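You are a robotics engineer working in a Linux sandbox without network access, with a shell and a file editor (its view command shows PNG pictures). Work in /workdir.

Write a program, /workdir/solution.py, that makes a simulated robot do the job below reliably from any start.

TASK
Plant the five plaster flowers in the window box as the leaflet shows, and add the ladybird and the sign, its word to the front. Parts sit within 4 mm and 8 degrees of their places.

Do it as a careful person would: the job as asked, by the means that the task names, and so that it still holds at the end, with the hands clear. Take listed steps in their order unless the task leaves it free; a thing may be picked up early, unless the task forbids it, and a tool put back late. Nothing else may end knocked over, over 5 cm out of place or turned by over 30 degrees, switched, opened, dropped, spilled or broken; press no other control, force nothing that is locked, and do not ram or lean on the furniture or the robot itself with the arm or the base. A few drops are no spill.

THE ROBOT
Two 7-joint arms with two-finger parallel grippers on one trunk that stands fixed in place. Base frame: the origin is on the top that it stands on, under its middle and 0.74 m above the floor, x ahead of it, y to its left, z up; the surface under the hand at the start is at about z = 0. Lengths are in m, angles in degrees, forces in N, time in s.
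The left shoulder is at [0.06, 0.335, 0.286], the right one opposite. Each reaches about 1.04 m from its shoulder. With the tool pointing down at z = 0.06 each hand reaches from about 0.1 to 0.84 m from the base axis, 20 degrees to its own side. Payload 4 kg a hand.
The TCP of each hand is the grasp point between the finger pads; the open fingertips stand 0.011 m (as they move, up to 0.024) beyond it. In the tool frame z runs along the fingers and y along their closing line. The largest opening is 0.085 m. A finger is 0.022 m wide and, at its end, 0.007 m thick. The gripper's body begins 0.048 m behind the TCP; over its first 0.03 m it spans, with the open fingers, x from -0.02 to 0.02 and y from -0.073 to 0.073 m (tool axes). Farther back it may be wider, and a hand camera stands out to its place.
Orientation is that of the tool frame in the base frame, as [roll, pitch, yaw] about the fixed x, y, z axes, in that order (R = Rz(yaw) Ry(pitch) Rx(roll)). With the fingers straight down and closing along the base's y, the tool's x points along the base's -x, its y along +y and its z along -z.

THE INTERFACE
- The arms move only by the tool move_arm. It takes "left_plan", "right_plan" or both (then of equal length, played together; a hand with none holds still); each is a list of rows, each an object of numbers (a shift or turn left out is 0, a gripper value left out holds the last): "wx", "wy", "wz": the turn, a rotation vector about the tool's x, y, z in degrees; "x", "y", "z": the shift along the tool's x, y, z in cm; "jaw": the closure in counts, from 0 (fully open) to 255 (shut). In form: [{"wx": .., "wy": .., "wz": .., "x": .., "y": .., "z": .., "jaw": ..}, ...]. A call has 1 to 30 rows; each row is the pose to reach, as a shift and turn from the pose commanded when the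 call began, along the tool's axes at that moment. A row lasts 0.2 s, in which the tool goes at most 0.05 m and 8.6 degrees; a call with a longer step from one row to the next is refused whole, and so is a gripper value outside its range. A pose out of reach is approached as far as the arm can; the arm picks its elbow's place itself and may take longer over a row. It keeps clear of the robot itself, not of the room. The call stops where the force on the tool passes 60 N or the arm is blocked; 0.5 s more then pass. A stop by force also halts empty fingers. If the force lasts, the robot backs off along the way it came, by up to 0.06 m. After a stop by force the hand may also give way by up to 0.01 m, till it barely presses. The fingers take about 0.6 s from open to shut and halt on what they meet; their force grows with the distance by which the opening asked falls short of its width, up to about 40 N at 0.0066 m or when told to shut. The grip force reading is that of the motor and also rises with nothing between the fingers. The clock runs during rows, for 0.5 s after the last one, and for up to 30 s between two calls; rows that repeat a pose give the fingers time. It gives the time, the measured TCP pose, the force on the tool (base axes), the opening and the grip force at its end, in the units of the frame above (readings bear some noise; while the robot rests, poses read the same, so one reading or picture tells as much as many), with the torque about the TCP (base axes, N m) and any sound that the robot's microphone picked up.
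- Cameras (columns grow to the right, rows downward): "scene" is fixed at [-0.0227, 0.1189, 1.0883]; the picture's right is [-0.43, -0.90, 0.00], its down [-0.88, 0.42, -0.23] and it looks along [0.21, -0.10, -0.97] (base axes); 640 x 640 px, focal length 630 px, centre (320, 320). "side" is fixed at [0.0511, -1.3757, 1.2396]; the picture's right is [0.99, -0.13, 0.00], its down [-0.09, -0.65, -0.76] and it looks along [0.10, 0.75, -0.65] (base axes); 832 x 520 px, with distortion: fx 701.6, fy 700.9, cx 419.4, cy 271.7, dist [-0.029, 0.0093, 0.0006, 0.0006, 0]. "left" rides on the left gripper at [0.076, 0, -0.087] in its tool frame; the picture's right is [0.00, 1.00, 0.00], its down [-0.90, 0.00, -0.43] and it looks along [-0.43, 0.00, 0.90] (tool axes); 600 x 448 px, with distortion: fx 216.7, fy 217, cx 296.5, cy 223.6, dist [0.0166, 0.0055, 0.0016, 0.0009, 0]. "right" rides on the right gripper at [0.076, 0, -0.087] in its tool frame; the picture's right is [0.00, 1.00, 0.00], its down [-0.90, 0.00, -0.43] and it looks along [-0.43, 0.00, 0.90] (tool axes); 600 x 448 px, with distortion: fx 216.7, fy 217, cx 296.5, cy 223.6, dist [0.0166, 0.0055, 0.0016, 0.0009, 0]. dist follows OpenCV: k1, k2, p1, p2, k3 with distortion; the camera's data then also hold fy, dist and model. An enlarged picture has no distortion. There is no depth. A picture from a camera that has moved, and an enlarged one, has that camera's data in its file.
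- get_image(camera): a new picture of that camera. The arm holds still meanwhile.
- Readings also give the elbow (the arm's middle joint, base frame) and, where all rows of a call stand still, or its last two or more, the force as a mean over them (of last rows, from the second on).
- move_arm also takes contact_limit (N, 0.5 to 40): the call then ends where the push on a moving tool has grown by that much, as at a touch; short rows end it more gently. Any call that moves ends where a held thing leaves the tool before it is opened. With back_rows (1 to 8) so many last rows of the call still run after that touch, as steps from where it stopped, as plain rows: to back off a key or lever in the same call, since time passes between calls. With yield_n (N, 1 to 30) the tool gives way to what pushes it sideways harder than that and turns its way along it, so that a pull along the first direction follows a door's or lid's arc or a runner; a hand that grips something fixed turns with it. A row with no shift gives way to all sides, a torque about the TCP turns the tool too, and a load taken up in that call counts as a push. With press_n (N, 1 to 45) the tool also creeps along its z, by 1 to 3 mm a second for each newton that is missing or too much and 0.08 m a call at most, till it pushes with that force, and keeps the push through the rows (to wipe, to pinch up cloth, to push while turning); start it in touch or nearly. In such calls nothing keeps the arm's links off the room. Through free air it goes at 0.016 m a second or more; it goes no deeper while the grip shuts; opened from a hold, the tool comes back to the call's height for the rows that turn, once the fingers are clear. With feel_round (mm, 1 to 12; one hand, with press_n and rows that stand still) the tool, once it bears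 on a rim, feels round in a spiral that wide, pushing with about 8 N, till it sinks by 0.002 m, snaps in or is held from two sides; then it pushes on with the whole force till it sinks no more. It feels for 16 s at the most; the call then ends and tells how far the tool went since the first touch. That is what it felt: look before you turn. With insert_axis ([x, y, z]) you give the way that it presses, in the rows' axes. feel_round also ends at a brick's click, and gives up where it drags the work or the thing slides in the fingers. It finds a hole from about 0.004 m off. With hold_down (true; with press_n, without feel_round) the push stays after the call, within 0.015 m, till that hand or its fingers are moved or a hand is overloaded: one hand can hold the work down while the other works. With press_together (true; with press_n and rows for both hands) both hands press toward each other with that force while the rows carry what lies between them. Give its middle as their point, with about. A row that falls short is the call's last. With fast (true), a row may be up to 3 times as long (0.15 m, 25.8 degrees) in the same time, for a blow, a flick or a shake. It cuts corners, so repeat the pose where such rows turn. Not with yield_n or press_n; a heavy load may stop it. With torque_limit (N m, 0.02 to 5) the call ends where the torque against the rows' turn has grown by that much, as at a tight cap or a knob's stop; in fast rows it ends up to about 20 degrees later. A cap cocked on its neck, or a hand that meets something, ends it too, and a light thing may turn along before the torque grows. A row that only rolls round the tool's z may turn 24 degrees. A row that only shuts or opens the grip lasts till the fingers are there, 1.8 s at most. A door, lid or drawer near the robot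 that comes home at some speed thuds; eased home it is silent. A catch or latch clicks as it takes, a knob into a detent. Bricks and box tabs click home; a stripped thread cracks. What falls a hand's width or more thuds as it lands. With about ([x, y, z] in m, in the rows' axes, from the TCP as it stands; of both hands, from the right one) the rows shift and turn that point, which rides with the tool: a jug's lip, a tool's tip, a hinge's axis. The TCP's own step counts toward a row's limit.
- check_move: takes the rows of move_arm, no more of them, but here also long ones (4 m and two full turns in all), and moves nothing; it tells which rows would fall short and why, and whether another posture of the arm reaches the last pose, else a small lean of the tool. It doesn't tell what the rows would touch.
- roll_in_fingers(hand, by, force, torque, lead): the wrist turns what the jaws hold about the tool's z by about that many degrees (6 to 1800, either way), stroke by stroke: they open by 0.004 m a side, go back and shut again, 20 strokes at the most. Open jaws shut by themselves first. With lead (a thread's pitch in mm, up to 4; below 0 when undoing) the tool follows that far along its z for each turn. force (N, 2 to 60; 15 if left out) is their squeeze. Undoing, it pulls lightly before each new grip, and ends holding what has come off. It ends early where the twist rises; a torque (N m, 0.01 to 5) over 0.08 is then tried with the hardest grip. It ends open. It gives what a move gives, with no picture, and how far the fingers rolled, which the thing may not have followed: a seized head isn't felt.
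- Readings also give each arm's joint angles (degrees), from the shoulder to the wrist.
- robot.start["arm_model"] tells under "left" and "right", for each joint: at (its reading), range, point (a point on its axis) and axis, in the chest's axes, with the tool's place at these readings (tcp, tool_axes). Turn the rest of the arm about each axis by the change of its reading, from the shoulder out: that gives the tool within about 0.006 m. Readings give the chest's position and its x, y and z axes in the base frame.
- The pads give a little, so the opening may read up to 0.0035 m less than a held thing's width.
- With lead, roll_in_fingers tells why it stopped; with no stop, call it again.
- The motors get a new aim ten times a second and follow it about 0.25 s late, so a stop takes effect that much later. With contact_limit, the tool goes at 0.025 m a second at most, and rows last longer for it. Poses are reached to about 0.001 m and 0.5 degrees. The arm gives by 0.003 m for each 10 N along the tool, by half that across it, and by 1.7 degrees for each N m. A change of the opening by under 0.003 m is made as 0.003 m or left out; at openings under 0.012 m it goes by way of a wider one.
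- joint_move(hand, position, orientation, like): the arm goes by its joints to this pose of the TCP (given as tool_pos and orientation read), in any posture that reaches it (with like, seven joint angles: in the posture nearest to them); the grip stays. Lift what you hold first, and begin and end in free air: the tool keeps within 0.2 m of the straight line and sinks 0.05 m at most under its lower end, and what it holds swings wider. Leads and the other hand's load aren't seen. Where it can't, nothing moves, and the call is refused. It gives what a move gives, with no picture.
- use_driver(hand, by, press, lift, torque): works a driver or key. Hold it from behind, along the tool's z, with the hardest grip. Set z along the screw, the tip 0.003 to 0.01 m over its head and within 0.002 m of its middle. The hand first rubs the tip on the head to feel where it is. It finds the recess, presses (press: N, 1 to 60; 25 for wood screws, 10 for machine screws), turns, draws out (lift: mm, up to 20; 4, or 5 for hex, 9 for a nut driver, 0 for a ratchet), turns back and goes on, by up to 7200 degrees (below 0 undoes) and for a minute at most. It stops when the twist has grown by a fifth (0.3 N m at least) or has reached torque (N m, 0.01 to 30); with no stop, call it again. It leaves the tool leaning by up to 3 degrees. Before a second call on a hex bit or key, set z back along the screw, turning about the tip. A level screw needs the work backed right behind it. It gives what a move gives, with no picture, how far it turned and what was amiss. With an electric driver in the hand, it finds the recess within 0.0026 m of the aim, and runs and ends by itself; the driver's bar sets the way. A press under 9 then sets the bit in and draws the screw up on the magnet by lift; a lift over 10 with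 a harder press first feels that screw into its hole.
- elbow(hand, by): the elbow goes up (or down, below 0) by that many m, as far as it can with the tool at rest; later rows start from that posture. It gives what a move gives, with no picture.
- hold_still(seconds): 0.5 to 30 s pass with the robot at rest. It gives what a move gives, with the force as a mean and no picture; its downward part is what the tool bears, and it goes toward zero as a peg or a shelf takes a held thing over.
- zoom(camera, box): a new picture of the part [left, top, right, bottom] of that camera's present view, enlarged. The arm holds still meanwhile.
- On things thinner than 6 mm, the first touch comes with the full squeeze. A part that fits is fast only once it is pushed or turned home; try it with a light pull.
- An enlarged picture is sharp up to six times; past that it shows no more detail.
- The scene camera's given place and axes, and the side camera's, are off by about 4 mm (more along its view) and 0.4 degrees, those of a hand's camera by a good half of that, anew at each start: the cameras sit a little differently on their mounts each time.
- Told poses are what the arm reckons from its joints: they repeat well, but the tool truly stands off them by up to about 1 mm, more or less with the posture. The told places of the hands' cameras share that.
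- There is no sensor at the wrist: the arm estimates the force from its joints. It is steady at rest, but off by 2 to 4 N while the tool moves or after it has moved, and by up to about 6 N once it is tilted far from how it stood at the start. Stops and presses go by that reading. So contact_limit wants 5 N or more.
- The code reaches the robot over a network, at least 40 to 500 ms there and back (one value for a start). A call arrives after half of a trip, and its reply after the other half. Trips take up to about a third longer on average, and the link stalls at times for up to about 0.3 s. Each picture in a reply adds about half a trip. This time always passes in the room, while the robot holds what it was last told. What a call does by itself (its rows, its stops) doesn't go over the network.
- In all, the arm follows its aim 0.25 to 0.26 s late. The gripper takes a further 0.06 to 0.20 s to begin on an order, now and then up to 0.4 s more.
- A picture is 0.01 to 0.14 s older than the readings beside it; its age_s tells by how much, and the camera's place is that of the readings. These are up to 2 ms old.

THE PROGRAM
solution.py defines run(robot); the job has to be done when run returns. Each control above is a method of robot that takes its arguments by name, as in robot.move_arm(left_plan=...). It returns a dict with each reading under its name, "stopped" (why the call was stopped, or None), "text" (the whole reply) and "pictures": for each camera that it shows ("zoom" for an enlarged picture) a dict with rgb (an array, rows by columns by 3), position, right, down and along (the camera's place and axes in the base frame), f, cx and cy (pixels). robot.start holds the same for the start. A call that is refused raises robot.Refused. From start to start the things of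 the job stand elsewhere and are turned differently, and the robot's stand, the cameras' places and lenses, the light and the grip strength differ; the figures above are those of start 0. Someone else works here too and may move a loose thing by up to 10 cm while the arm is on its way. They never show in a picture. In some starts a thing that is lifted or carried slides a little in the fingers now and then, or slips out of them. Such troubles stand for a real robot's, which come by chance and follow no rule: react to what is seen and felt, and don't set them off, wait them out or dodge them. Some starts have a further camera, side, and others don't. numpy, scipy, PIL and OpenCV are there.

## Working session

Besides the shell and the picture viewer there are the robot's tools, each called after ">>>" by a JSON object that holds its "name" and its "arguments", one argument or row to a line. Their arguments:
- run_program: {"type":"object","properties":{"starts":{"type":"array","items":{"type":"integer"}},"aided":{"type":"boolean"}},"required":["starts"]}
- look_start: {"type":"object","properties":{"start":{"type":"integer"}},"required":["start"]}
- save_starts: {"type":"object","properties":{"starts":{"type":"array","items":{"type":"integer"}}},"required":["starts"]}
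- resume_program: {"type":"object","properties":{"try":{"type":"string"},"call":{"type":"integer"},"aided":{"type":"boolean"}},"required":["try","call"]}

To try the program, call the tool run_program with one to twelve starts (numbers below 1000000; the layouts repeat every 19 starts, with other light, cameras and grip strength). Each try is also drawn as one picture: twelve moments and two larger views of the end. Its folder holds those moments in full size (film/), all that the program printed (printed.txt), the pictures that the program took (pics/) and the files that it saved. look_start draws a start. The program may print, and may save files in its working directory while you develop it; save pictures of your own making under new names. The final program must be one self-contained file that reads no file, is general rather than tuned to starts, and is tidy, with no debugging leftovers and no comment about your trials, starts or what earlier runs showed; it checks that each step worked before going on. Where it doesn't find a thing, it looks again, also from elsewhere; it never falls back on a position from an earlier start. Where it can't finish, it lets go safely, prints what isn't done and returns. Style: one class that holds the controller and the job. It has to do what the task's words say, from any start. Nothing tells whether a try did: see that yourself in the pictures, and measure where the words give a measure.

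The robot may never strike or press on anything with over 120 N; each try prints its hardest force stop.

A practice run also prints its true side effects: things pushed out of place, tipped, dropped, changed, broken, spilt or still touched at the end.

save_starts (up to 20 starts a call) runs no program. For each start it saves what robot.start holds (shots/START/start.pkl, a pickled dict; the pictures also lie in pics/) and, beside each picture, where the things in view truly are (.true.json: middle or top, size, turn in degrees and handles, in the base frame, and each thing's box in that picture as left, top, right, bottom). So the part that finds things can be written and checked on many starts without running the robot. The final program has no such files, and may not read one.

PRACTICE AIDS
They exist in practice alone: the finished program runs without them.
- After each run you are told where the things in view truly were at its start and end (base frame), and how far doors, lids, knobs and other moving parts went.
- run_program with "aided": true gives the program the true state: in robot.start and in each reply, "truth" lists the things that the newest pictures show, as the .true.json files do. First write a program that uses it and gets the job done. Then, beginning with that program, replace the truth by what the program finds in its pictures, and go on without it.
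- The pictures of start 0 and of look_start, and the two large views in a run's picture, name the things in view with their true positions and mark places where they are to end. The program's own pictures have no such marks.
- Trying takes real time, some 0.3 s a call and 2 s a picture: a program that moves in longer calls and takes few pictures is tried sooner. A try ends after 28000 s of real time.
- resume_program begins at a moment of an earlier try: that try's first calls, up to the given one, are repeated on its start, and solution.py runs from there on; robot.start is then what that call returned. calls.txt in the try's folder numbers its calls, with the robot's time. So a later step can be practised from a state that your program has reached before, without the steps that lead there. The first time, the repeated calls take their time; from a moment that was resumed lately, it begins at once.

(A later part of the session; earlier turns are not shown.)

```bash
cd /workdir && cat src/e_job.py
```

```text
# ---------------------------------------------------------------- the controller and the job

class WindowBox:
    """Drives both arms through the leaflet. A step that fails raises RuntimeError and is tried again."""

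    def __init__(self, robot):
        self.robot = robot
        self.note(robot.start)
        self.aims = dict(self.tools)
        pictures = robot.start['pictures']
        self.gains = {camera: white_balance(picture['rgb']) for camera, picture in pictures.items()}
        self.mounts = {camera: np.eye(4) for camera in pictures}
        self.views = {camera: make_view(picture, self.gains[camera], told_frame(picture), np.eye(4))
                      for camera, picture in pictures.items()}
        self.fixed = [camera for camera in pictures if camera not in HANDS]
        self.lenses = {hand: inv(self.tools[hand]) @ self.views[hand].told for hand in HANDS}
        self.models = {hand: arm_model(robot.start, hand) for hand in HANDS}
        self.walls = table_ends(self.views.values())
        self.steps = leaflet()
        self.planter = SimpleNamespace(name='planter', shape=PLANTER, colour='soil', pose=np.eye(4))
        self.rack = SimpleNamespace(name='rack', shape=RACK, colour='wood', pose=np.eye(4))
        loose = [(kind, None) for kind in [LADYBIRD, YELLOW, BUD, ROSE, STAR, PINK] + 5 * [LEAF]]
        # A part's pose is None while it is missing. detour is the cost of putting it aside to take it in another grip.
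        self.parts = [SimpleNamespace(kind=kind, pose=bay, on=None if bay is None else self.rack, bay=bay, seats={},
                                      fallen=False, detour=6) for kind, bay in BAYS + loose]
        self.others = np.zeros((0, 3))                  # points on things that are no part of the job
        self.blunders = []                              # poses at which a route has come to nothing
        self.barred = {hand: [] for hand in HANDS}      # postures in which an arm has been stopped
        self.parked = dict.fromkeys(HANDS, False)
        self.hand, self.held, self.grip = 'right', None, None

    # ------------------------------------------------------------ moving

    def note(self, reply):
        self.state = reply
        self.tools = {hand: frame(*reply[hand + '_tool_pos'], *reply[hand + '_orientation'][::-1]) for hand in HANDS}

    def angles(self, hand):
        return np.array(self.state[hand + '_joint angles'], float)

    def boxes(self, hand):
        return self.grip.boxes if self.held and hand == self.hand else hand_boxes(self.state[hand + '_width'])

    def play(self, hand, poses, **options):
        """Run the tool through poses, one a row. Returns why it was stopped, if it was."""
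        self.parked[hand] = False
        for first in range(0, len(poses), 29):
            part = list(poses[first:first + 29])
            changes = [gap(self.aims[hand], pose) for pose in part + part[-1:]]
            rows = [dict(zip(('x', 'y', 'z', 'wx', 'wy', 'wz'), map(float, np.r_[100 * change[:3], change[3:] / DEG])))
                    for change in changes]
            self.note(self.robot.move_arm(**{hand + '_plan': rows}, **options))
            self.arrived(hand, part[-1])
            if self.state['stopped']:
                return self.state['stopped']
        return None

    def arrived(self, hand, goal):
        """Keep track of the commanded pose, from which the next rows count, and check that the load is still there."""
        tool = self.tools[hand]
        aim = goal if close(tool, goal, np.inf, 1.2) else tool
        if self.state['stopped'] or not close(tool, aim, 0.002, 2):
            aim = frame(*tool[:3, 3] - aim[:3, 3]) @ aim
        self.aims[hand] = aim
        if self.held and not self.gripping(self.hand) and not self.squeeze(self.hand, self.state[self.hand + '_width']):
            self.lose(self.held, fallen=True)
            self.held = None
            self.jaws(self.hand, self.grip.width + SPARE)
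            raise RuntimeError('it has left the fingers')

    def settle(self, hand, goal, point):
        """Shift the tool sideways, so that a point that rides with it stands where the goal has it."""
        miss = (carry(self.tools[hand], point) - carry(goal, point))[:2]
        if norm(miss) > 0.6 * MM:
            self.aims[hand] = frame(*0.8 * miss) @ goal
            self.play(hand, [goal])

    def move(self, hand, goal, step=0.03):
        """Go to a pose in a straight line, and make sure that the tool got there."""
        stopped = self.play(hand, line(self.aims[hand], goal, step))
        if stopped or not close(self.tools[hand], goal, 0.004, 2):
            raise RuntimeError(f'the {hand} hand did not get there ({stopped})')

    def jaws(self, hand, width):
        counts = int(np.clip(round((0.0852 - width) / 0.000334), 0, 255))
        self.note(self.robot.move_arm(**{hand + '_plan': [{'jaw': counts}]}))

    def gripping(self, hand):
        return self.state[hand + '_grasp_force'] > 4

    def squeeze(self, hand, width, bites=2):
        """Close the jaws on a part of about that width, further while it gives, and tell whether they hold it."""
        for _ in range(bites):
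            self.jaws(hand, max(width - BITE, 0.003))
            expected, width = width, self.state[hand + '_width']
            if width >= expected - BITE / 3:
                break
        return self.gripping(hand)

    def joint_move(self, hand, goal, posture):
        self.parked[hand] = False
        self.note(self.robot.joint_move(
            hand=hand, position=goal[:3, 3].tolist(), like=posture.tolist(),
            orientation=Rotation.from_matrix(goal[:3, :3]).as_euler('xyz', degrees=True).tolist()))
        stopped = self.state['stopped']
        self.arrived(hand, goal)
        return stopped

    def swing(self, hand, goal, posture, splits=2):
        """Go to a pose by the joints, in halves where the way bends too far out for one call. Go back if stopped."""
        start, angles = self.aims[hand], self.angles(hand)
        middle = (angles + posture) / 2
        between = chain(self.models[hand], middle[None])[0][0]
        if not splits or norm(between[:2, 3] - (start + goal)[:2, 3] / 2) < 0.17:
            try:
                if self.joint_move(hand, goal, posture):
                    self.barred[hand].append(self.angles(hand))
                    self.joint_move(hand, start, angles)
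                    raise RuntimeError(f'the {hand} arm was stopped on its way')
                return
            except self.robot.Refused:
                if not splits:
                    raise
        self.swing(hand, between, middle, splits - 1)
        self.swing(hand, goal, posture, splits - 1)

    def leg(self, hand, first, second, around):
        """The best swing between two stations (each a pose and a posture): its cost, ends and last posture."""
        boxes, model, ways = self.boxes(hand), self.models[hand], []
        for lift in (0, 0.04, 0.08, 0.12, 0.16):
            ends = np.array([raised(at_cruise(first[0], boxes), lift), raised(second[0], lift)])
            angles, costs = follow(model, [first[1], second[1]], ends)
            path = np.linspace(*angles, 3 + int(np.ptp(angles, axis=0).max() / 6))[1:-1]
            cost = max(self.tightness(hand, pose, boxes, around, posture)
                       for pose, posture in zip(chain(model, path)[0], path))
            barred = any(abs(path - posture)[:, :6].max(1).min() < 8 for posture in self.barred[hand])
            if barred or np.isinf(costs[1]) or lift and np.isinf(costs[0]):
                cost = np.inf
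            ways.append((cost + 5 * lift, ends, angles[1]))
            if cost < 1:
                break
        return min(ways, key=lambda way: way[0])

    def travel(self, hand, goal, posture):
        """Rise and swing to a pose, as high as it takes to pass everything, and drawing the arm in if need be."""
        model, around = self.models[hand], self.surroundings(hand, arm=self.angles(other(hand)))
        here, there = (self.aims[hand], self.angles(hand)), (goal, posture)
        legs = [self.leg(hand, here, there, around)]
        least = legs[0][0]
        for radius, share in product((0.26, 0.2, 0.34), (0.5, 0.25, 0.75, 0, 1)):
            if least < 3:
                break
            via = drawn_in(model, here[1] + share * (posture - here[1]), radius)
            detour = [self.leg(hand, here, via, around), self.leg(hand, via, there, around)]
            if max(leg[0] for leg in detour) + 1 < least:
                least, legs = max(leg[0] for leg in detour) + 1, detour
        boxes = self.boxes(hand)
        if least > max(TOUCHING, self.tightness(hand, at_cruise(here[0], boxes), boxes, around, here[1]) + 3):
            raise RuntimeError(f'the {hand} arm has no free way')
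        for _, (start, end), posture in legs:
            if not close(self.tools[hand], start, 0.005, 1):
                self.move(hand, start)
            self.swing(hand, end, posture)
        if not close(self.tools[hand], goal, 0.005, 1):
            self.move(hand, goal)

    def parking(self, hand):
        """The pose and the posture in which an arm waits, drawn in and off to its side."""
        side = -0.2 if hand == 'right' else min(0.2, self.walls[1] - 0.47)
        pose = frame(*self.models[hand].point[0, :2] + [np.sqrt(0.28 ** 2 - side ** 2), side], 0.36, roll=180)
        return pose, upright_posture(self.models[hand], pose[None])[0][0]

    def park(self, hand):
        if not self.parked[hand]:
            self.travel(hand, *self.parking(hand))
            self.parked[hand] = True

    def visit(self, hand, x, y, yaw):
        """Hold a hand over a spot, to look from there. Tells whether it could."""
        boxes, model = self.boxes(hand), self.models[hand]
        pose = at_cruise(frame(x, y, 0.24, yaw, roll=180), boxes)
        (posture,), (cost,) = upright_posture(model, pose[None])
        if cost + self.tightness(hand, pose, boxes, self.surroundings(hand), posture) > 6:
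            return False
        self.park(other(hand))
        self.travel(hand, pose, posture)
        return True

    def approach(self, route):
        """Go to where a route's end is looked at from. The route counts as a blunder unless the hand gets there."""
        self.blunders.append(route.low)
        self.park(other(route.hand))
        if not close(self.tools[route.hand], route.near, 0.02, 15):
            self.travel(route.hand, route.high, route.postures[0])
        self.move(route.hand, route.near, step=0.02)
        self.blunders.pop()

    def withdraw(self, route):
        """Go back along a route, to where its end is looked at from."""
        aim = self.aims[route.hand]
        self.move(route.hand, raised(aim, max(0, route.entry[2, 3] - aim[2, 3])), step=0.012)
        self.move(route.hand, route.near)

    # ------------------------------------------------------------ planning

    def surroundings(self, hand, without=(), arm=None):
        """What a hand has to keep clear of, as balls: known things, tall things, and whatever else is there."""
        skins = [carry(thing.pose, thing.shape.skin) for thing in (self.planter, self.rack)] + [POST.skin]
        skins += [carry(part.pose, part.kind.shape.skin) for part in self.parts
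                  if part.pose is not None and not any(part is spared for spared in (self.held, *without))]
        base = self.models[hand].point[0] * [1, 1, 0]
        tall = np.vstack([balls([0, 0, 0.1], [-0.15, 0, 0.7], 0.03, 30),
                          balls(base * [1, -1, 1], base * [1, -1, 1] + 0.3 * UP, 0.06, 12),
                          arm_balls(self.models[other(hand)], self.parking(other(hand))[1] if arm is None else arm)])
        known = np.vstack([np.pad(np.vstack(skins), ((0, 0), (0, 1))), tall, balls(base, base + 0.3 * UP, 0.055, 15)])
        return SimpleNamespace(known=known, tall=tall, others=np.pad(self.others, ((0, 0), (0, 1))))

    def tightness(self, hand, tool, boxes, around, posture):
        """The cost of coming near things: 0 with room to spare, TOUCHING or more where hand or arm would touch."""
        arm = arm_balls(self.models[hand], posture)[:16]
        least = min(clearance(tool, boxes, around.known), 0.01 - farthest(tool, boxes[1:len(HAND)], -UP),
                    (cdist(arm[:, :3], around.tall[:, :3]) - arm[:, 3:] - around.tall[:, 3]).min(),
                    *[wall - 0.005 - max(farthest(tool, boxes, way), (arm[:, :3] @ way + arm[:, 3]).max())
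                      for wall, way in zip(self.walls, np.eye(3))])
        unknown = clearance(tool, boxes, around.others)
        too_near = max(0.002 - least, -0.008 - unknown)    # what isn't known is mapped larger than it is
        if too_near > 0:
            return TOUCHING + too_near / MM
        return sum(4 * (1 - room / 0.02) ** 2 for room in (least, unknown))

    def routes(self, hand, choices, places, depth, part=None, host=None):
        """The ways in which a hand can reach a part at one of the places, with one of the grips in choices."""
        found = [make_route(hand, grip, place, depth, host) for grip in choices for place in places
                 if place[2] @ grip.pose[:, 2] < -0.45]
        around = self.surroundings(hand, (part, host))
        for stop in ('high', 'near', 'low'):
            if not found:
                break
            goals = np.array([getattr(route, stop) for route in found])
            if stop == 'high':
                postures, costs = upright_posture(self.models[hand], goals)
                costs += abs(postures - self.angles(hand)).max(1) / 900
            else:
                postures, costs = follow(self.models[hand], [route.postures[-1] for route in found], goals)
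            for route, posture, cost in zip(found, postures, costs):
                route.postures.append(posture)
                route.cost, route.around = route.cost + cost, around
            found = [route for route in found if route.cost < np.inf]
        for route in found:
            route.cost += 2 * sum(close(route.low, low, 0.005, 7) for low in self.blunders) ** 2
        return found

    def crowding(self, route):
        """What the tightest spot of a route costs."""
        if route.crowding is None:
            (high, near, low), loaded = route.postures, route.grip.boxes
            bare, end = loaded[:len(HAND)], raised(route.low, early_release(route))
            route.crowding = 100 * (end[2, 3] - route.low[2, 3])
            worst = 0
            for tool, boxes, posture in [
                    (end, bare, low), (route.entry, bare, low), (halfway(end, route.entry), bare, low),
                    (route.near, loaded, near), (halfway(route.entry, route.near), loaded, near),
                    (halfway(route.near, route.high), loaded, near), (route.high, loaded, high)]:
                if worst < TOUCHING:
                    worst = max(worst, self.tightness(route.hand, tool, boxes, route.around, posture))
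< truncated lines 266-549 >
...ying(pose):
            pose, share = fit(view, kind.shown, ['green'], pose, [0.001, 0.001, 0, 0.015, 0.015, 0], 2 * MM)
        if share < (0.4 if kind is SIGN else 0.55):
            return False
        if kind is SIGN and faces_away(view, pose):
            part.pose = pose @ frame(yaw=180)
        else:
            part.pose = nearest(alike(kind, pose), before)
        return True

    def measure_load(self, view):
        """Measure how the held part sits in the fingers."""
        pose, share = in_fingers(view, self.held.kind, view.tool @ inv(self.grip.pose))
        if share < 0.3:
            raise RuntimeError('it cannot be made out in the fingers')
        self.grip = make_grip(self.held.kind, inv(pose) @ view.tool, self.state[self.hand + '_width'])

    def measure_stem(self, view, step):
        """Measure the stem of a step that is done, with its leaves if it has them, and tell whether it is there."""
        stem, leaves = step.part, [done.part for done in self.steps if done.host is step and done.part]
        blades = [piece for leaf in leaves for piece in moved(LEAF.shape, inv(stem.pose) @ leaf.pose)]
        shape, spread = solid(*stem.kind.shown.pieces, *blades), [0.002, 0.002, 0, 0.012, 0.012, 0.04 * len(leaves)]
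        starts = stem.pose, overlap(view, shape, ['green'], stem.pose, 0.006)[1]
        fits = [fit(view, shape, ['green'], start, spread, 3 * MM) for start in starts]
        pose, share = max(fits, key=lambda found: found[1])
        if share < (0.3 if close(stem.pose, pose, 0.002, 2) else 0.5):
            return False
        for leaf in leaves:
            leaf.pose = pose @ inv(stem.pose) @ leaf.pose
        stem.pose = pose @ frame(yaw=heading(self.planter.pose) - heading(pose))
        return True

    def measure_place(self, view, step):
        """Where a step's part has to go, from a picture of that place; None if the place isn't there."""
        if step.host:
            return self.goal(step) if self.measure_stem(view, step.host) else None
        shape, colours = self.assembly(self.planter)[0], ['soil', 'ring']
        pose = overlap(view, shape, colours, self.planter.pose, 0.008)[1]
        spread = [0.003, 0.003, 0.0007, 0.002, 0.002, 0.02]
        pose, share = fit(view, shape, colours, pose, spread, 4 * MM, pose @ step.place)
        if share < 0.4:
            return None
        self.shift(self.planter, frame(*pose[:2, 3], 0, heading(pose)))
        if step.kind is LADYBIRD:
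            peg, share = fit(view, PEG, ['white'], pose @ step.place, [0.002, 0.002, 0, 0, 0, 0], 3 * MM)
            return peg if share > 0.4 else None
        return pose @ step.place

    # ------------------------------------------------------------ the job

    def fetch(self, route):
        """Pick up the part that a route leads to."""
        part, hand, before, on = route.part, route.hand, route.part.pose, route.part.on
        self.approach(route)
        self.hand = hand
        seen = self.measure(part, hand)
        if not (seen and close(before, part.pose, 0.008, 10)):
            self.blunders.append(route.low)
            if not (seen or on and self.has_moved(on)):
                self.lose(part)
            raise RuntimeError('it lies otherwise than was thought' if seen else 'it is not where it was')
        route = make_route(hand, route.grip, part.pose @ inv(before) @ route.place, route.depth, route.host)
        self.jaws(hand, route.grip.width + SPARE)
        way_down = line(self.aims[hand], route.entry, 0.03) + line(route.entry, route.low, 0.004)
        stopped = self.play(hand, way_down, contact_limit=10)
        makeshift = route.grip.makeshift
        holds = not stopped and self.squeeze(hand, route.grip.width, 8 if makeshift else 2)
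        width = self.state[hand + '_width']
        if not holds or not makeshift and abs(width - route.grip.width) > (0.008 if lying(part.pose) else 0.0045):
            self.blunders.append(route.low)
            self.jaws(hand, route.grip.width + SPARE)
            self.withdraw(route)
            raise RuntimeError('the fingers did not get hold of it')
        off = gap(route.low, self.tools[hand]) * [1, 0, 1, 0, 1, 0]
        if on:
            self.note_seat(part, on, part.pose)
        self.held, self.grip = part, make_grip(part.kind, route.grip.pose @ nudge(off), width)
        part.on, part.fallen = None, makeshift or lying(part.pose)
        self.withdraw(route)
        if not part.fallen and self.state[hand + '_width'] < width - 1.2 * MM:
            self.lower(route)
            self.let_go(route, on)
            raise RuntimeError('it has slid to the tips of the fingers')

    def height(self, route):
        """How far the tool has yet to go to the end of a route."""
        return (self.tools[route.hand][:3, 3] - route.low[:3, 3]) @ route.way

    def lower(self, route):
        """Feel the held part down a route, and tell whether it got to the end."""
        hand, early, doubt = route.hand, early_release(route), min(0.007, 0.42 * route.depth)
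        if self.play(hand, line(self.aims[hand], route.entry, 0.03), contact_limit=8):
            return False
        self.settle(hand, route.entry, inv(route.grip.pose)[:3, 3])
        for _ in range(3):
            heights, end = [self.height(route)], early or -0.012
            while heights[-1] > end or len(heights) < 2:
                free = heights[-1] - early - 0.008 if heights[-1] < route.depth - 0.004 else 0
                heights.append(max(heights[-1] - np.clip(free, 0.0015, 0.012), end))
            poses = [frame(*route.way * (height - heights[0])) @ self.aims[hand] for height in heights[1:]]
            self.play(hand, poses, contact_limit=7)
            if not early + 0.0015 < self.height(route) < route.depth - doubt:
                break
        return -0.007 < self.height(route) - early < doubt

    def learn_length(self, route):
        """The held part has touched the mouth of its seat: correct its distance along the camera's line of sight."""
        farther = self.height(route) - (route.depth - 0.001)
        if 0.002 < abs(farther) < 0.012:
            way = inv(self.grip.pose)[:3, 3] - (self.lenses[self.hand] @ self.mounts[self.hand])[:3, 3]
            way *= farther / (way @ self.grip.pose[2, :3] * -1)
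            self.grip = make_grip(self.held.kind, self.grip.pose @ frame(*-way), self.grip.width)

    def let_go(self, route, on):
        """Leave the held part at the end of a route: on the planter, the rack or, with None, the table."""
        part, self.held = self.held, None
        part.pose, part.on = route.place, on
        if part.fallen and not on:
            self.lose(part)
        self.jaws(route.hand, self.grip.width + SPARE)
        self.withdraw(route)

    def plant(self, step):
        """Put the held part in its place, and check it there."""
        part, hand, host = self.held, self.hand, step.host and step.host.part
        ends = self.routes(hand, [self.grip], alike(part.kind, self.goal(step)), step.depth, host=host)
        cost, route = self.cheapest((0, [end]) for end in ends)
        if cost > part.detour + 1 or part.fallen and part.kind.fold < ROUND:
            return self.put_aside()
        self.note_seat(part, self.planter, route.place)
        self.approach(route)
        load = carry(self.tools[hand] @ inv(self.grip.pose), part.kind.shape.skin)
        seat = carry(self.goal(step), [0.04, 0.04, step.depth] * CORNERS.clip([-1, -1, 0]))
        view = self.look(hand, np.vstack([load + corner for corner in 0.008 * CORNERS] + [seat]))
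        self.measure_load(view)
        goal = self.measure_place(view, step)
        if goal is None:
            if self.has_moved(self.planter):
                raise RuntimeError('the planter has been moved')
            goal = self.goal(step)
            self.approach(route)
            for leaves in step.needs[1:]:
                self.recheck(leaves)
        aside = route.low[:3, :2] @ HINTS[step.misses % len(HINTS)] * MM
        place = frame(*aside[:2]) @ nearest(alike(part.kind, goal), route.place)
        planned, route = route, make_route(hand, self.grip, place, step.depth, host)
        if not close(planned.low, route.low, 0.012, 8):
            raise RuntimeError('it has to come in otherwise than was thought')
        if not (self.lower(route) and self.planter_stands(hand)):
            step.misses += 1
            self.learn_length(route)
            self.withdraw(route)
            raise RuntimeError('it did not go in')
        self.let_go(route, self.planter)
        part.pose = goal
        if not self.measure(part, hand):
            self.lose(part, fallen=True)
            raise RuntimeError('it did not stay in its place')
        if not self.seated(step):
            raise RuntimeError('it does not sit right')

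    def seated(self, step):
        """Tick off a step if a part has been seen in its place."""
        goal = self.goal(step)
        for part in self.spares(step):
            if close(goal, nearest(alike(step.kind, part.pose), goal), 0.003, 9 if step.kind.fold == ROUND else 6.5):
                step.part = part
        return step.part is not None

    def recheck(self, step):
        """Look again at the part of a step that is done, and open the step again if it has been disturbed."""
        part, step.part = step.part, None
        self.measure(part, self.hand)
        if not self.seated(step):
            raise RuntimeError(f'the {step.kind.name} has been disturbed')

    def free_places(self):
        """Poses on free spots of the table that both hands reach well."""
        spots = GRID[::5, ::5, 0].reshape(-1, 3)
        spots = spots[(norm(spots[:, :2] - [0.3, 0], axis=1) < 0.3) & (spots[:, 0] > 0.12)]
        around = self.surroundings(self.hand)
        room = cKDTree(np.vstack([around.known, around.others])[:, :2]).query(spots[:, :2])[0]
        for thing in (self.planter, self.rack):
            room[(abs(carry(inv(thing.pose), spots)) < thing.shape.skin.max(0)).all(1)] = 0
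        liking = np.minimum(room, 0.085) - 0.1 * norm(spots[:, :2] - [0.3, 0], axis=1)
        return [frame(*spots[k], yaw) for k in np.argsort(-liking)[:14] if room[k] > 0.04 for yaw in range(0, 360, 30)]

    def put_aside(self):
        """Set the held part down: in its bay of the rack if it goes in, else on the table, easy to take again."""
        part, spots = self.held, self.free_places()
        part.detour *= 1 if part.fallen else 5
        seats = [([spot @ pose for spot in spots], 0.005, None) for pose in set_down(part.kind, self.grip)]
        if part.bay is not None and not part.fallen:
            seats[:0] = [(alike(part.kind, frame(*hint) @ self.rack.pose @ part.bay), 0.035 - part.bay[2, 3], self.rack)
                         for hint in MM * np.array(HINTS[1:])]
        for places, depth, on in seats:
            ends = self.routes(self.hand, [self.grip], places, depth)
            best = sorted(grips(part.kind, places[0]), key=lambda grip: grip.cost)[:2] if lying(places[0]) else []
            picks = self.routes(self.hand, best, places, depth)
            plans = [(0, [end, pick]) for pick in picks for end in ends if end.place is pick.place]
            route = self.cheapest(plans + [(10, [end]) for end in ends])[1]
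            if route:
                self.approach(route)
                if self.lower(route) or not on:
                    return self.let_go(route, on)
                self.withdraw(route)
        raise RuntimeError('there is nowhere to put it down')

    def make_room(self, part):
        """Put aside a loose part that hems this one in, or else this one in a makeshift grip. Tells whether it did."""
        loose = [(norm((each.pose - part.pose)[:2, 3]), each) for each in self.parts
                 if each.pose is not None and not each.on]
        for distance, each in sorted(loose, key=lambda found: (found[1] is part, found[0])):
            choices = grips(each.kind, each.pose, makeshift=each is part)
            picks = (pick for hand in HANDS for pick in self.picks(hand, choices, each))
            route = distance < 0.11 and self.cheapest((0, [pick]) for pick in picks)[1]
            if route:
                self.fetch(route)
                self.put_aside()
                return True
        return False

    def take_on(self, step):
        """Do the next thing towards a step. Of parts that are alike, those that have fallen are used first."""
        if self.held:
            return self.plant(step) if self.held.kind is step.kind else self.put_aside()
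        if self.missing(step.kind):
            self.search(step.kind)
        if self.seated(step):
            return None
        spares = self.spares(step)
        for parts in [[part] for part in spares if part.fallen] + [[part for part in spares if not part.fallen]]:
            route = parts and self.choose(step, parts)
            if route:
                self.fetch(route)
                return self.plant(step)
        if spares and self.make_room(spares[0]):
            return None
        step.hope -= HOPE // 2
        for part in spares[:1] or self.missing(step.kind):
            self.lose(part, fallen=not spares)
        raise RuntimeError('it is out of reach' if spares else 'it is nowhere to be seen')

    def attempt(self, name, action, *arguments):
        """Do something, print what went wrong if anything did, and tell whether it worked."""
        try:
            action(*arguments)
        except Exception as trouble:
            print(f'{name}: {trouble}')
            return False
        return True

    def next_step(self):
        """The first step that is still to do, has what it needs, and has not been given up."""
        ready = (step for step in self.steps if all(before.part for before in step.needs))
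        return next((step for step in ready if not step.part and step.hope > 0), None)

    def carry_out(self):
        """Go through the leaflet, and try each step till it is done or there is no hope left for it."""
        for step in self.steps:
            step.hope = HOPE
        for step in iter(self.next_step, None):
            step.hope -= 1
            self.attempt(step.kind.name, self.take_on, step)

    def clear_away(self):
        """Let go of what is still held, and take both hands out of the way."""
        if self.held:
            self.put_aside()
        for hand in (self.hand, other(self.hand)):
            self.park(hand)

    def run(self):
        if any(self.attempt('looking round', self.survey) for _ in range(2)):
            self.carry_out()
            self.carry_out()    # what was given up may be within reach now that the table is clear
        any(self.attempt('clearing away', self.clear_away) for _ in range(8))
        undone = [step.kind.name for step in self.steps if not step.part]
        print('Not in place: ' + ', '.join(undone) if undone else 'The window box is planted.')


def run(robot):
    WindowBox(robot).run()
```

```bash
cd /workdir && sed -n 266,550p src/e_job.py
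```

```text
            route.crowding += worst if worst < TOUCHING else np.inf
        return route.crowding

    def cheapest(self, plans):
        """The least cost among plans, each an extra cost and some routes, and the first route of that plan."""
        least, best = np.inf, None
        for cost, routes in sorted(((extra + sum(route.cost for route in routes), routes) for extra, routes in plans),
                                   key=lambda plan: plan[0]):
            if cost >= least:
                break
            for route in routes:
                cost += self.crowding(route) if cost < least else 0
            if cost < least:
                least, best = cost, routes[0]
        return least, best

    def goal(self, step):
        """Where a step's part belongs now."""
        return step.host.part.pose @ inv(step.host.place) @ step.place if step.host else self.planter.pose @ step.place

    def spares(self, step):
        """The parts that a step can use: the one at its place already, or else those that are not in the planter."""
        parts = [part for part in self.parts if part.kind is step.kind and part.pose is not None]
        return ([part for part in parts if part.on is self.planter and close(self.goal(step), part.pose, 0.02, 360)]
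                or [part for part in parts if part.on is not self.planter])

    def picks(self, hand, choices, part, depth=0.005, host=None):
        """The routes by which a hand can pick up a part with one of the grips in choices."""
        places = [part.pose] if lying(part.pose) else alike(part.kind, part.pose)
        found = self.routes(hand, choices, places, depth, part, host)
        for route in found:
            route.part, route.cost = part, route.cost + route.grip.cost + 0.3 * (hand != self.hand)
        return [route for route in found if not early_release(route)]

    def choose(self, step, parts):
        """The best route to one of these parts, to plant it for a step or to put it aside first; None if none."""
        choices, host, plans = grips(step.kind, parts[0].pose), step.host and step.host.part, []
        places, only = alike(step.kind, self.goal(step)), parts[0] if len(parts) == 1 else None
        for hand in HANDS:
            ends = self.routes(hand, choices, places, step.depth, only, host)
            for part in parts:
                seat = (step.depth, host) if part.on is self.planter else (0.03,) if part.on else ()
                for pick in self.picks(hand, choices, part, *seat):
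                    plans += [(0, [pick, end]) for end in ends if end.grip is pick.grip] + [(part.detour, [pick])]
        return self.cheapest(plans)[1]

    # ------------------------------------------------------------ looking

    def look(self, camera, points=None):
        """A new picture, enlarged round these points if there are any."""
        wide = self.views[camera]
        told = self.tools[camera] @ self.lenses[camera] if camera in HANDS else wide.told
        if points is None:
            picture = self.robot.get_image(camera=camera)['pictures'][camera]
        else:
            spots = pixels(wide, carry(inv(told @ self.mounts[camera]), points))
            half = np.clip(np.ptp(spots, axis=0) / 2 + 4, wide.size / 14, wide.size / 2 - 1)
            middle = np.clip((spots.min(0) + spots.max(0)) / 2, half, wide.size - half)
            box = [int(edge) for edge in np.r_[middle - half, middle + half]]
            picture = self.robot.zoom(camera=camera, box=box)['pictures']['zoom']
        told = told if camera in HANDS else told_frame(picture)
        view = make_view(picture, self.gains[camera], told, self.mounts[camera])
        if camera in HANDS:
            view.tool, view.screens = self.tools[camera], hand_boxes(self.state[camera + '_width'])[:5]
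            if self.held and camera == self.hand:
                view.screens = np.vstack([view.screens, self.grip.boxes[-1]])
        if points is None:
            self.views[camera] = view
        return view

    def tour(self):
        """Bring the cameras to ever new places, and name the one that is ready each time."""
        if not self.parked[self.hand]:
            yield from [self.hand, *self.fixed]
        for hand in (self.hand, other(self.hand)):
            self.park(hand)
        yield from self.fixed
        for hand, x, y, yaws in LOOKOUTS:
            for yaw in yaws:
                if self.visit(hand, x, y, yaw):
                    yield hand

    def riders(self, thing):
        """The parts that are in the planter or the rack."""
        return [part for part in self.parts if part.on is thing]

    def shift(self, thing, pose):
        """Take the planter or the rack to be at a new pose, with all that is on it."""
        change, thing.pose = pose @ inv(thing.pose), pose
        for part in self.riders(thing):
            part.pose = change @ part.pose

    def assembly(self, thing):
        """The planter or the rack with all that is on it, and the colours to know it by."""
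        pieces = list(thing.shape.pieces)
        for part in sorted(self.riders(thing), key=lambda part: part.pose[2, 3] * (part.kind.fold < ROUND)):
            pieces += moved(part.kind.shown, inv(thing.pose) @ part.pose)
        materials = [material for material, _ in pieces]
        return solid(*pieces), [thing.colour] + [colour for colour in ('green', 'ring') if colour in materials][:1]

    def spot(self, thing, views):
        """Look for the planter or the rack all over these pictures. Tells whether it was found."""
        (shape, colours), least = self.assembly(thing), 0.7
        best = None
        for view in views:
            for middle, _ in patches(view, thing.colour, thing.shape.skin[:, 2].max(), 0.006, 0.07):
                pose, cover, share = recognise(view, shape, colours, frame(*middle[:2]), range(0, 360, 8), 0.07)
                score = (cover + share / 2) * in_sight(view, shape, pose) ** 0.25
                if score > least:
                    least, best = score, pose
            if least > 0.95:
                break
        if best is not None:
            self.shift(thing, best)
        return best is not None

    def find(self, thing):
        """Look for the planter or the rack from ever more places."""
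        if not any(self.spot(thing, [self.look(camera)]) for camera in self.tour()):
            raise RuntimeError(f'the {thing.name} is nowhere to be seen')

    def has_moved(self, thing):
        """Look for the planter or the rack anew, and tell whether it stands elsewhere now."""
        before = thing.pose
        self.find(thing)
        if close(before, thing.pose, 0.004, 2):
            self.shift(thing, before)
        return thing.pose is not before

    def planter_stands(self, hand):
        """Whether the planter is still where it was."""
        before, shape = self.planter.pose, self.assembly(self.planter)[0]
        _, share = fit(self.look(hand), shape, ['soil'], before, [0.003, 0.003, 0, 0, 0, 0.02], 3 * MM)
        if share < 0.3 and self.spot(self.planter, (self.look(camera) for camera in self.fixed)):
            return close(before, self.planter.pose, 0.008, 3)
        return True

    def calibrate(self, hand):
        """Fit a hand camera's mount and the planter's pose to views of the rings from all round. Returns the views."""
        for _ in range(3):
            base, start = self.models[hand].point[0], self.planter.pose
            way = carry(start, [0, 0.022, 0])[:2] - base[:2]
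            x, y = base[:2] + way * np.clip(norm(way), 0.28, 0.6) / norm(way)
            yaws = np.arctan2(way[1], way[0]) / DEG + np.array([-135, -45, 45, 135])
            yaws = yaws[::-1] if self.angles(hand)[6] * self.models[hand].axis[0, 2] > 0 else yaws
            views = [self.look(hand) for yaw in yaws if self.visit(hand, x, y, yaw)]
            if len(views) > 2:
                start = max((recognise(view, PLANTER, ['soil', 'ring'], start, [0], 0.02) for view in views),
                            key=lambda found: found[2])[0]
                change, shares = refine(
                    [(view, PLANTER, 'ring') for view in views],
                    lambda values: [inv(view.told @ nudge(values[:6])) @ start @ nudge(values[6:]) for view in views],
                    [0.004] * 3 + [0.005] * 3 + [0.005, 0.005, 0, 0.001, 0.001, 0.02], 6 * MM)
                if sorted(shares)[-3] > 0.35:
                    self.mounts[hand] = nudge(change[:6])
                    self.shift(self.planter, start @ nudge(change[6:] * [1, 1, 0, 0, 0, 1]))
                    for view in views:
                        view.pose = view.told @ self.mounts[hand]
                    return views
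            self.find(self.planter)
        raise RuntimeError(f'the {hand} camera does not make out the planter')

    def missing(self, kind=None):
        return [part for part in self.parts if part.pose is None and kind in (None, part.kind)]

    def note_seat(self, part, thing, pose):
        """Remember a seat in the planter or the rack as one to look at if the part goes missing."""
        part.seats[thing.name] = thing, inv(thing.pose) @ pose

    def lose(self, part, fallen=False):
        """Count a part as missing."""
        if part.on:
            self.note_seat(part, part.on, part.pose)
        part.pose, part.on, part.fallen = None, None, part.fallen or fallen

    def back_in_seat(self, part, camera):
        """Look for a missing part in the seats where it has been, unless another has taken them."""
        for thing, seat in part.seats.values():
            seat = thing.pose @ seat
            taken = any(each.kind is part.kind and close(seat, each.pose, 0.012, 360) for each in self.riders(thing))
            if not taken and in_sight(self.views[camera], part.kind.shown, seat) > 0.95:
                part.on, part.pose = thing, seat
                if self.measure(part, camera) and close(seat, part.pose, 0.012, 360):
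                    return
                part.on = part.pose = None

    def floors(self, view, point):
        """The heights at which a thing seen in the direction of a point may lie: on planter, rack or table."""
        heights, outside = [], np.inf
        for thing in (self.planter, self.rack):
            corner = thing.shape.skin.max(0)
            on_top = on_level(view, project(view, point), corner[2] + 0.01)
            beyond = (abs(carry(inv(thing.pose), on_top)) - corner)[:2].max()
            heights, outside = heights + [corner[2]] * int(beyond < 0.02), min(outside, beyond)
        return heights + [0] * int(outside > -0.02)

    def identify(self, parts, camera, point):
        """Take a closer look at a spot, and note the first of these missing parts that fits what lies there."""
        size = max(np.ptp(part.kind.shape.skin, axis=0).max() for part in parts)
        view = self.look(camera, point + max(0.045, 0.7 * size) * CORNERS * [1, 1, 0.3])
        for part in parts:
            kind = part.kind
            if part.fallen:
                pose, cover, share = recognise_fallen(view, kind, point, self.floors(view, point))
            else:
                pose, cover, share = recognise(view, kind.shape, [kind.colour], frame(*point[:2]), turns(kind), 0.015)
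            if cover > (0.5 if kind is SIGN else 0.72) and share > 0.65 and in_sight(view, kind.shape, pose) > 0.8:
                part.pose = pose
                self.others = self.others[part.fallen | (norm(self.others[:, :2] - pose[:2, 3], axis=1) > 0.045)]
                return

    def accounted_for(self, view, point, colour, fallen):
        """Whether a patch at a point belongs to a known part, or to something that stood there before a part fell."""
        if fallen and (norm(self.others[:, :2] - point[:2], axis=1) < 0.006).any():
            return True
        return any(cdist([project(view, point)], project(view, carry(part.pose, part.kind.shape.skin))).min()
                   < (0.006 if part.on and fallen else 0.018) * view.focal / norm(point - view.pose[:3, 3])
                   for part in self.parts if part.pose is not None and part.kind.colour == colour)

    def colours(self, part):
        """The colours by which a part may show."""
        return [part.kind.colour, part.kind.belly] if part.fallen else [part.kind.colour]

    def scan(self, camera, kind):
        """Look for the missing parts in their seats, and at every patch of their colour that isn't a known thing."""
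        view = self.look(camera)
        for part in self.missing(kind):
            self.back_in_seat(part, camera)
        fallen = any(part.fallen for part in self.missing(kind))
        for colour in dict.fromkeys(colour for part in self.missing(kind) for colour in self.colours(part)):
            grounds = ['table', 'wood', 'soil'] if fallen and colour != 'black' else ['table']
            found = patches(view, colour, 0.012, 2e-4, 35e-4, grounds)
            for middle, ground in sorted(found, key=lambda patch: -patch[1]):
                wanted = {part.kind.name: part for part in self.missing() if colour in self.colours(part)}.values()
                if wanted and ground > 0.2 and not self.accounted_for(view, middle, colour, fallen):
                    self.identify(wanted, camera, middle)

    def search(self, kind=None):
        """Look for the missing parts, or those of one kind, from ever more places, till they are found."""
        for camera in self.tour():
            self.scan(camera, kind)
            if not self.missing(kind):
                return

    def survey(self):
        """Calibrate the cameras, find all the things of the job, and map what else stands about."""
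        for thing in (self.planter, self.rack):
            if not self.spot(thing, self.views.values()):
                self.find(thing)
        views = self.calibrate('left') + self.calibrate('right')
        self.park('right')
        for camera in self.fixed:
            view = self.look(camera)
            seen, _, share = recognise(view, PLANTER, ['soil', 'ring'], self.planter.pose, [0], 0.02)
            if share > 0.5:
                self.mounts[camera] = inv(view.told) @ self.planter.pose @ inv(seen) @ view.told
                view.pose = view.told @ self.mounts[camera]
            views.insert(0, view)
        self.spot(self.rack, views)
        self.map_others(views)
        self.search()
        self.map_others(views + [self.views[hand] for hand in HANDS])

    def map_others(self, views):
        """Map what stands on the table besides the things of the job, the post and the bases of the arms."""
        known = [carry(part.pose, part.kind.shape.skin) for part in self.parts if part.pose is not None]
        known += [carry(thing.pose, thing.shape.skin * [share, share, 1])
                  for thing in (self.planter, self.rack) for share in np.linspace(0, 1, 9)]
        known += [POST.skin * share for share in (0.4, 1, 1.4)]
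        known += [np.c_[circle(radius, *model.point[0, :2]), np.zeros(24)]
                  for model in self.models.values() for radius in (0.01, 0.035, 0.06)]
        self.others = other_things(views, np.vstack(known))

    def measure(self, part, camera):
        """Measure a part in an enlarged picture, and tell whether it is there."""
        kind, before = part.kind, part.pose
        half = np.ptp(kind.shape.skin, axis=0) / 2 + [0.02, 0.02, 0]
        view = self.look(camera, carry(before, kind.shape.middle + half * CORNERS))
        if part.fallen and not part.on:
            middle = carry(before, kind.shape.middle)
            pose, _, share = recognise_fallen(view, kind, middle, self.floors(view, middle), before)
        else:
            pose, _, share = recognise(view, kind.shown, [kind.colour], before, turns(kind), 0.008 if part.on else 0.02)
        if kind.fold == ROUND and not lying(pose):
            pose, share = fit(view, kind.shown, ['green'], pose, [0.001, 0.001, 0, 0.015, 0.015, 0], 2 * MM)
```

```bash
cd /workdir && cat x5.py && ls runs | tail -8 && grep -n -i -E "place|x5|turn|twist" runs/038_start20/log.txt | cut -c1-220 | head -60
```

```text
# practice harness: plant one leaf pair turned wrong and let the program believe that it is right
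_to2 = WindowBox.take_on
def _take_on2(self, step):
    if 'leaf' not in _h:
        _h['leaf'] = self.steps[7 + _h['rng'].integers(5)]; _h['turn'] = _h['rng'].choice([-25, -14, 14, 25])
    if step is _h['leaf']:
        true = step.place; step.place = true @ frame(yaw=_h['turn'])
        try: _to2(self, step)
        finally: step.place = true
        if step.part:
            log('DROP turned leaf', _h['turn']); step.part.pose = step.part.pose @ frame(yaw=-_h['turn']); _h['leaf'] = None
    else: _to2(self, step)
WindowBox.take_on = _take_on2
037_start21
037_start31
037_start43
037_start47
038_start20
038_start22
038_start26
038_start33
44:  58  143.0 place [276.7 -108.0 40.3 y-93.3 lean0.1] planter [304.4 -19.3 0.0 y-88.9 lean0.0] rel (-0.2 0.3 0.3 | -0.1 0.1 -0.1) [1.0, 1.0]
72:  78  181.9 place [266.6 39.7 29.0 y-88.9 lean0.0] planter [303.7 -19.6 0.0 y-88.9 lean0.0] rel (0.2 -0.6 -0.0 | -0.0 0.0 -0.0) [0.72]
103: 101  232.2 place [325.4 -19.0 15.4 y-88.8 lean0.0] planter [303.4 -19.5 0.0 y-88.8 lean0.0] rel (-0.2 -0.2 -0.6 | -0.0 -0.0 0.2) [0.85]
129: 120  271.9 place [324.7 40.5 14.9 y-88.7 lean0.1] planter [304.1 -20.0 0.0 y-88.7 lean0.0] rel (0.4 0.5 -1.1 | 0.0 -0.1 0.1) [0.88]
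156: 140  313.8 place [327.2 -79.1 15.8 y-88.7 lean0.0] planter [303.8 -19.6 0.0 y-88.7 lean0.0] rel (-0.4 -0.3 -0.2 | 0.0 0.0 -0.0) [0.91]
182: 159  353.2 place [323.1 100.5 15.8 y-88.7 lean0.0] planter [303.9 -20.0 0.0 y-88.7 lean0.0] rel (0.4 -0.0 -0.2 | 0.0 0.0 0.0) [0.84]
209: 179  394.3 place [328.3 -139.0 15.6 y-88.9 lean0.1] planter [303.9 -19.5 0.0 y-88.9 lean0.0] rel (-0.4 -0.4 -0.4 | -0.0 -0.1 -0.2) [0.81]
236: 199  435.8 place [325.6 -19.7 67.7 y-67.9 lean0.4] planter [303.9 -19.5 0.0 y-88.9 lean0.0] rel (0.5 -0.6 -0.6 | 0.4 -0.0 -0.0) [0.99, 0.99]
246: 206  452.3 DROP turned leaf -14
265: 220  485.0 place [324.9 40.0 67.2 y-53.9 lean0.3] planter [303.9 -19.5 0.0 y-88.9 lean0.0] rel (0.8 -0.4 -1.1 | 0.0 -0.3 0.0) [0.94, 0.94]
322: 262  576.0 place [326.6 -78.5 68.1 y-53.9 lean0.2] planter [303.9 -19.5 0.0 y-88.9 lean0.0] rel (-0.7 -0.0 -0.2 | 0.1 0.2 0.0) [0.91, 0.91]
350: 282  624.1 place [323.3 100.1 68.1 y-53.9 lean0.2] planter [303.9 -19.5 0.0 y-88.9 lean0.0] rel (0.6 -0.6 -0.2 | 0.1 -0.2 0.0) [0.99, 1.0]
503: 399  880.8 place [334.0 -138.8 67.9 y-53.9 lean0.4] planter [303.9 -19.5 0.0 y-88.9 lean0.0] rel (3.2 4.7 -0.4 | 0.3 -0.2 0.0) [0.82, 0.84]
531: 420  927.3 place [324.5 100.6 92.8 y-88.9 lean0.3] planter [303.9 -19.5 0.0 y-88.9 lean0.0] rel (0.4 1.0 -0.2 | 0.0 -0.3 0.0) [0.95, 0.95]
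558: 440  970.1 place [333.4 -138.6 92.6 y-88.9 lean0.3] planter [303.9 -19.5 0.0 y-88.9 lean0.0] rel (-0.4 5.1 -0.4 | 0.2 -0.3 0.0) [0.96, 0.97]
636: 500 1132.3 place [327.1 40.5 117.9 y-88.9 lean0.2] planter [303.9 -19.5 0.0 y-88.9 lean0.0] rel (0.4 2.4 -1.1 | 0.0 0.2 -0.0) [0.97, 0.98]
664: 521 1176.7 place [331.3 -78.5 118.8 y-88.9 lean0.5] planter [303.9 -19.5 0.0 y-88.9 lean0.0] rel (-0.5 4.2 -0.2 | -0.4 0.4 0.0) [0.98, 0.98]
694: 542 1228.0 place [325.2 -19.7 144.4 y-88.9 lean0.3] planter [303.9 -19.5 0.0 y-88.9 lean0.0] rel (0.6 -0.7 -0.6 | 0.2 -0.1 0.0) [0.68, 0.66]
705: 548 1238.9 place [329.1 -18.3 144.4 y-88.9 lean0.1] planter [303.9 -19.5 0.0 y-88.9 lean0.0] rel (-0.7 3.2 -0.6 | -0.1 -0.0 -0.0) [0.75, 0.78]
```

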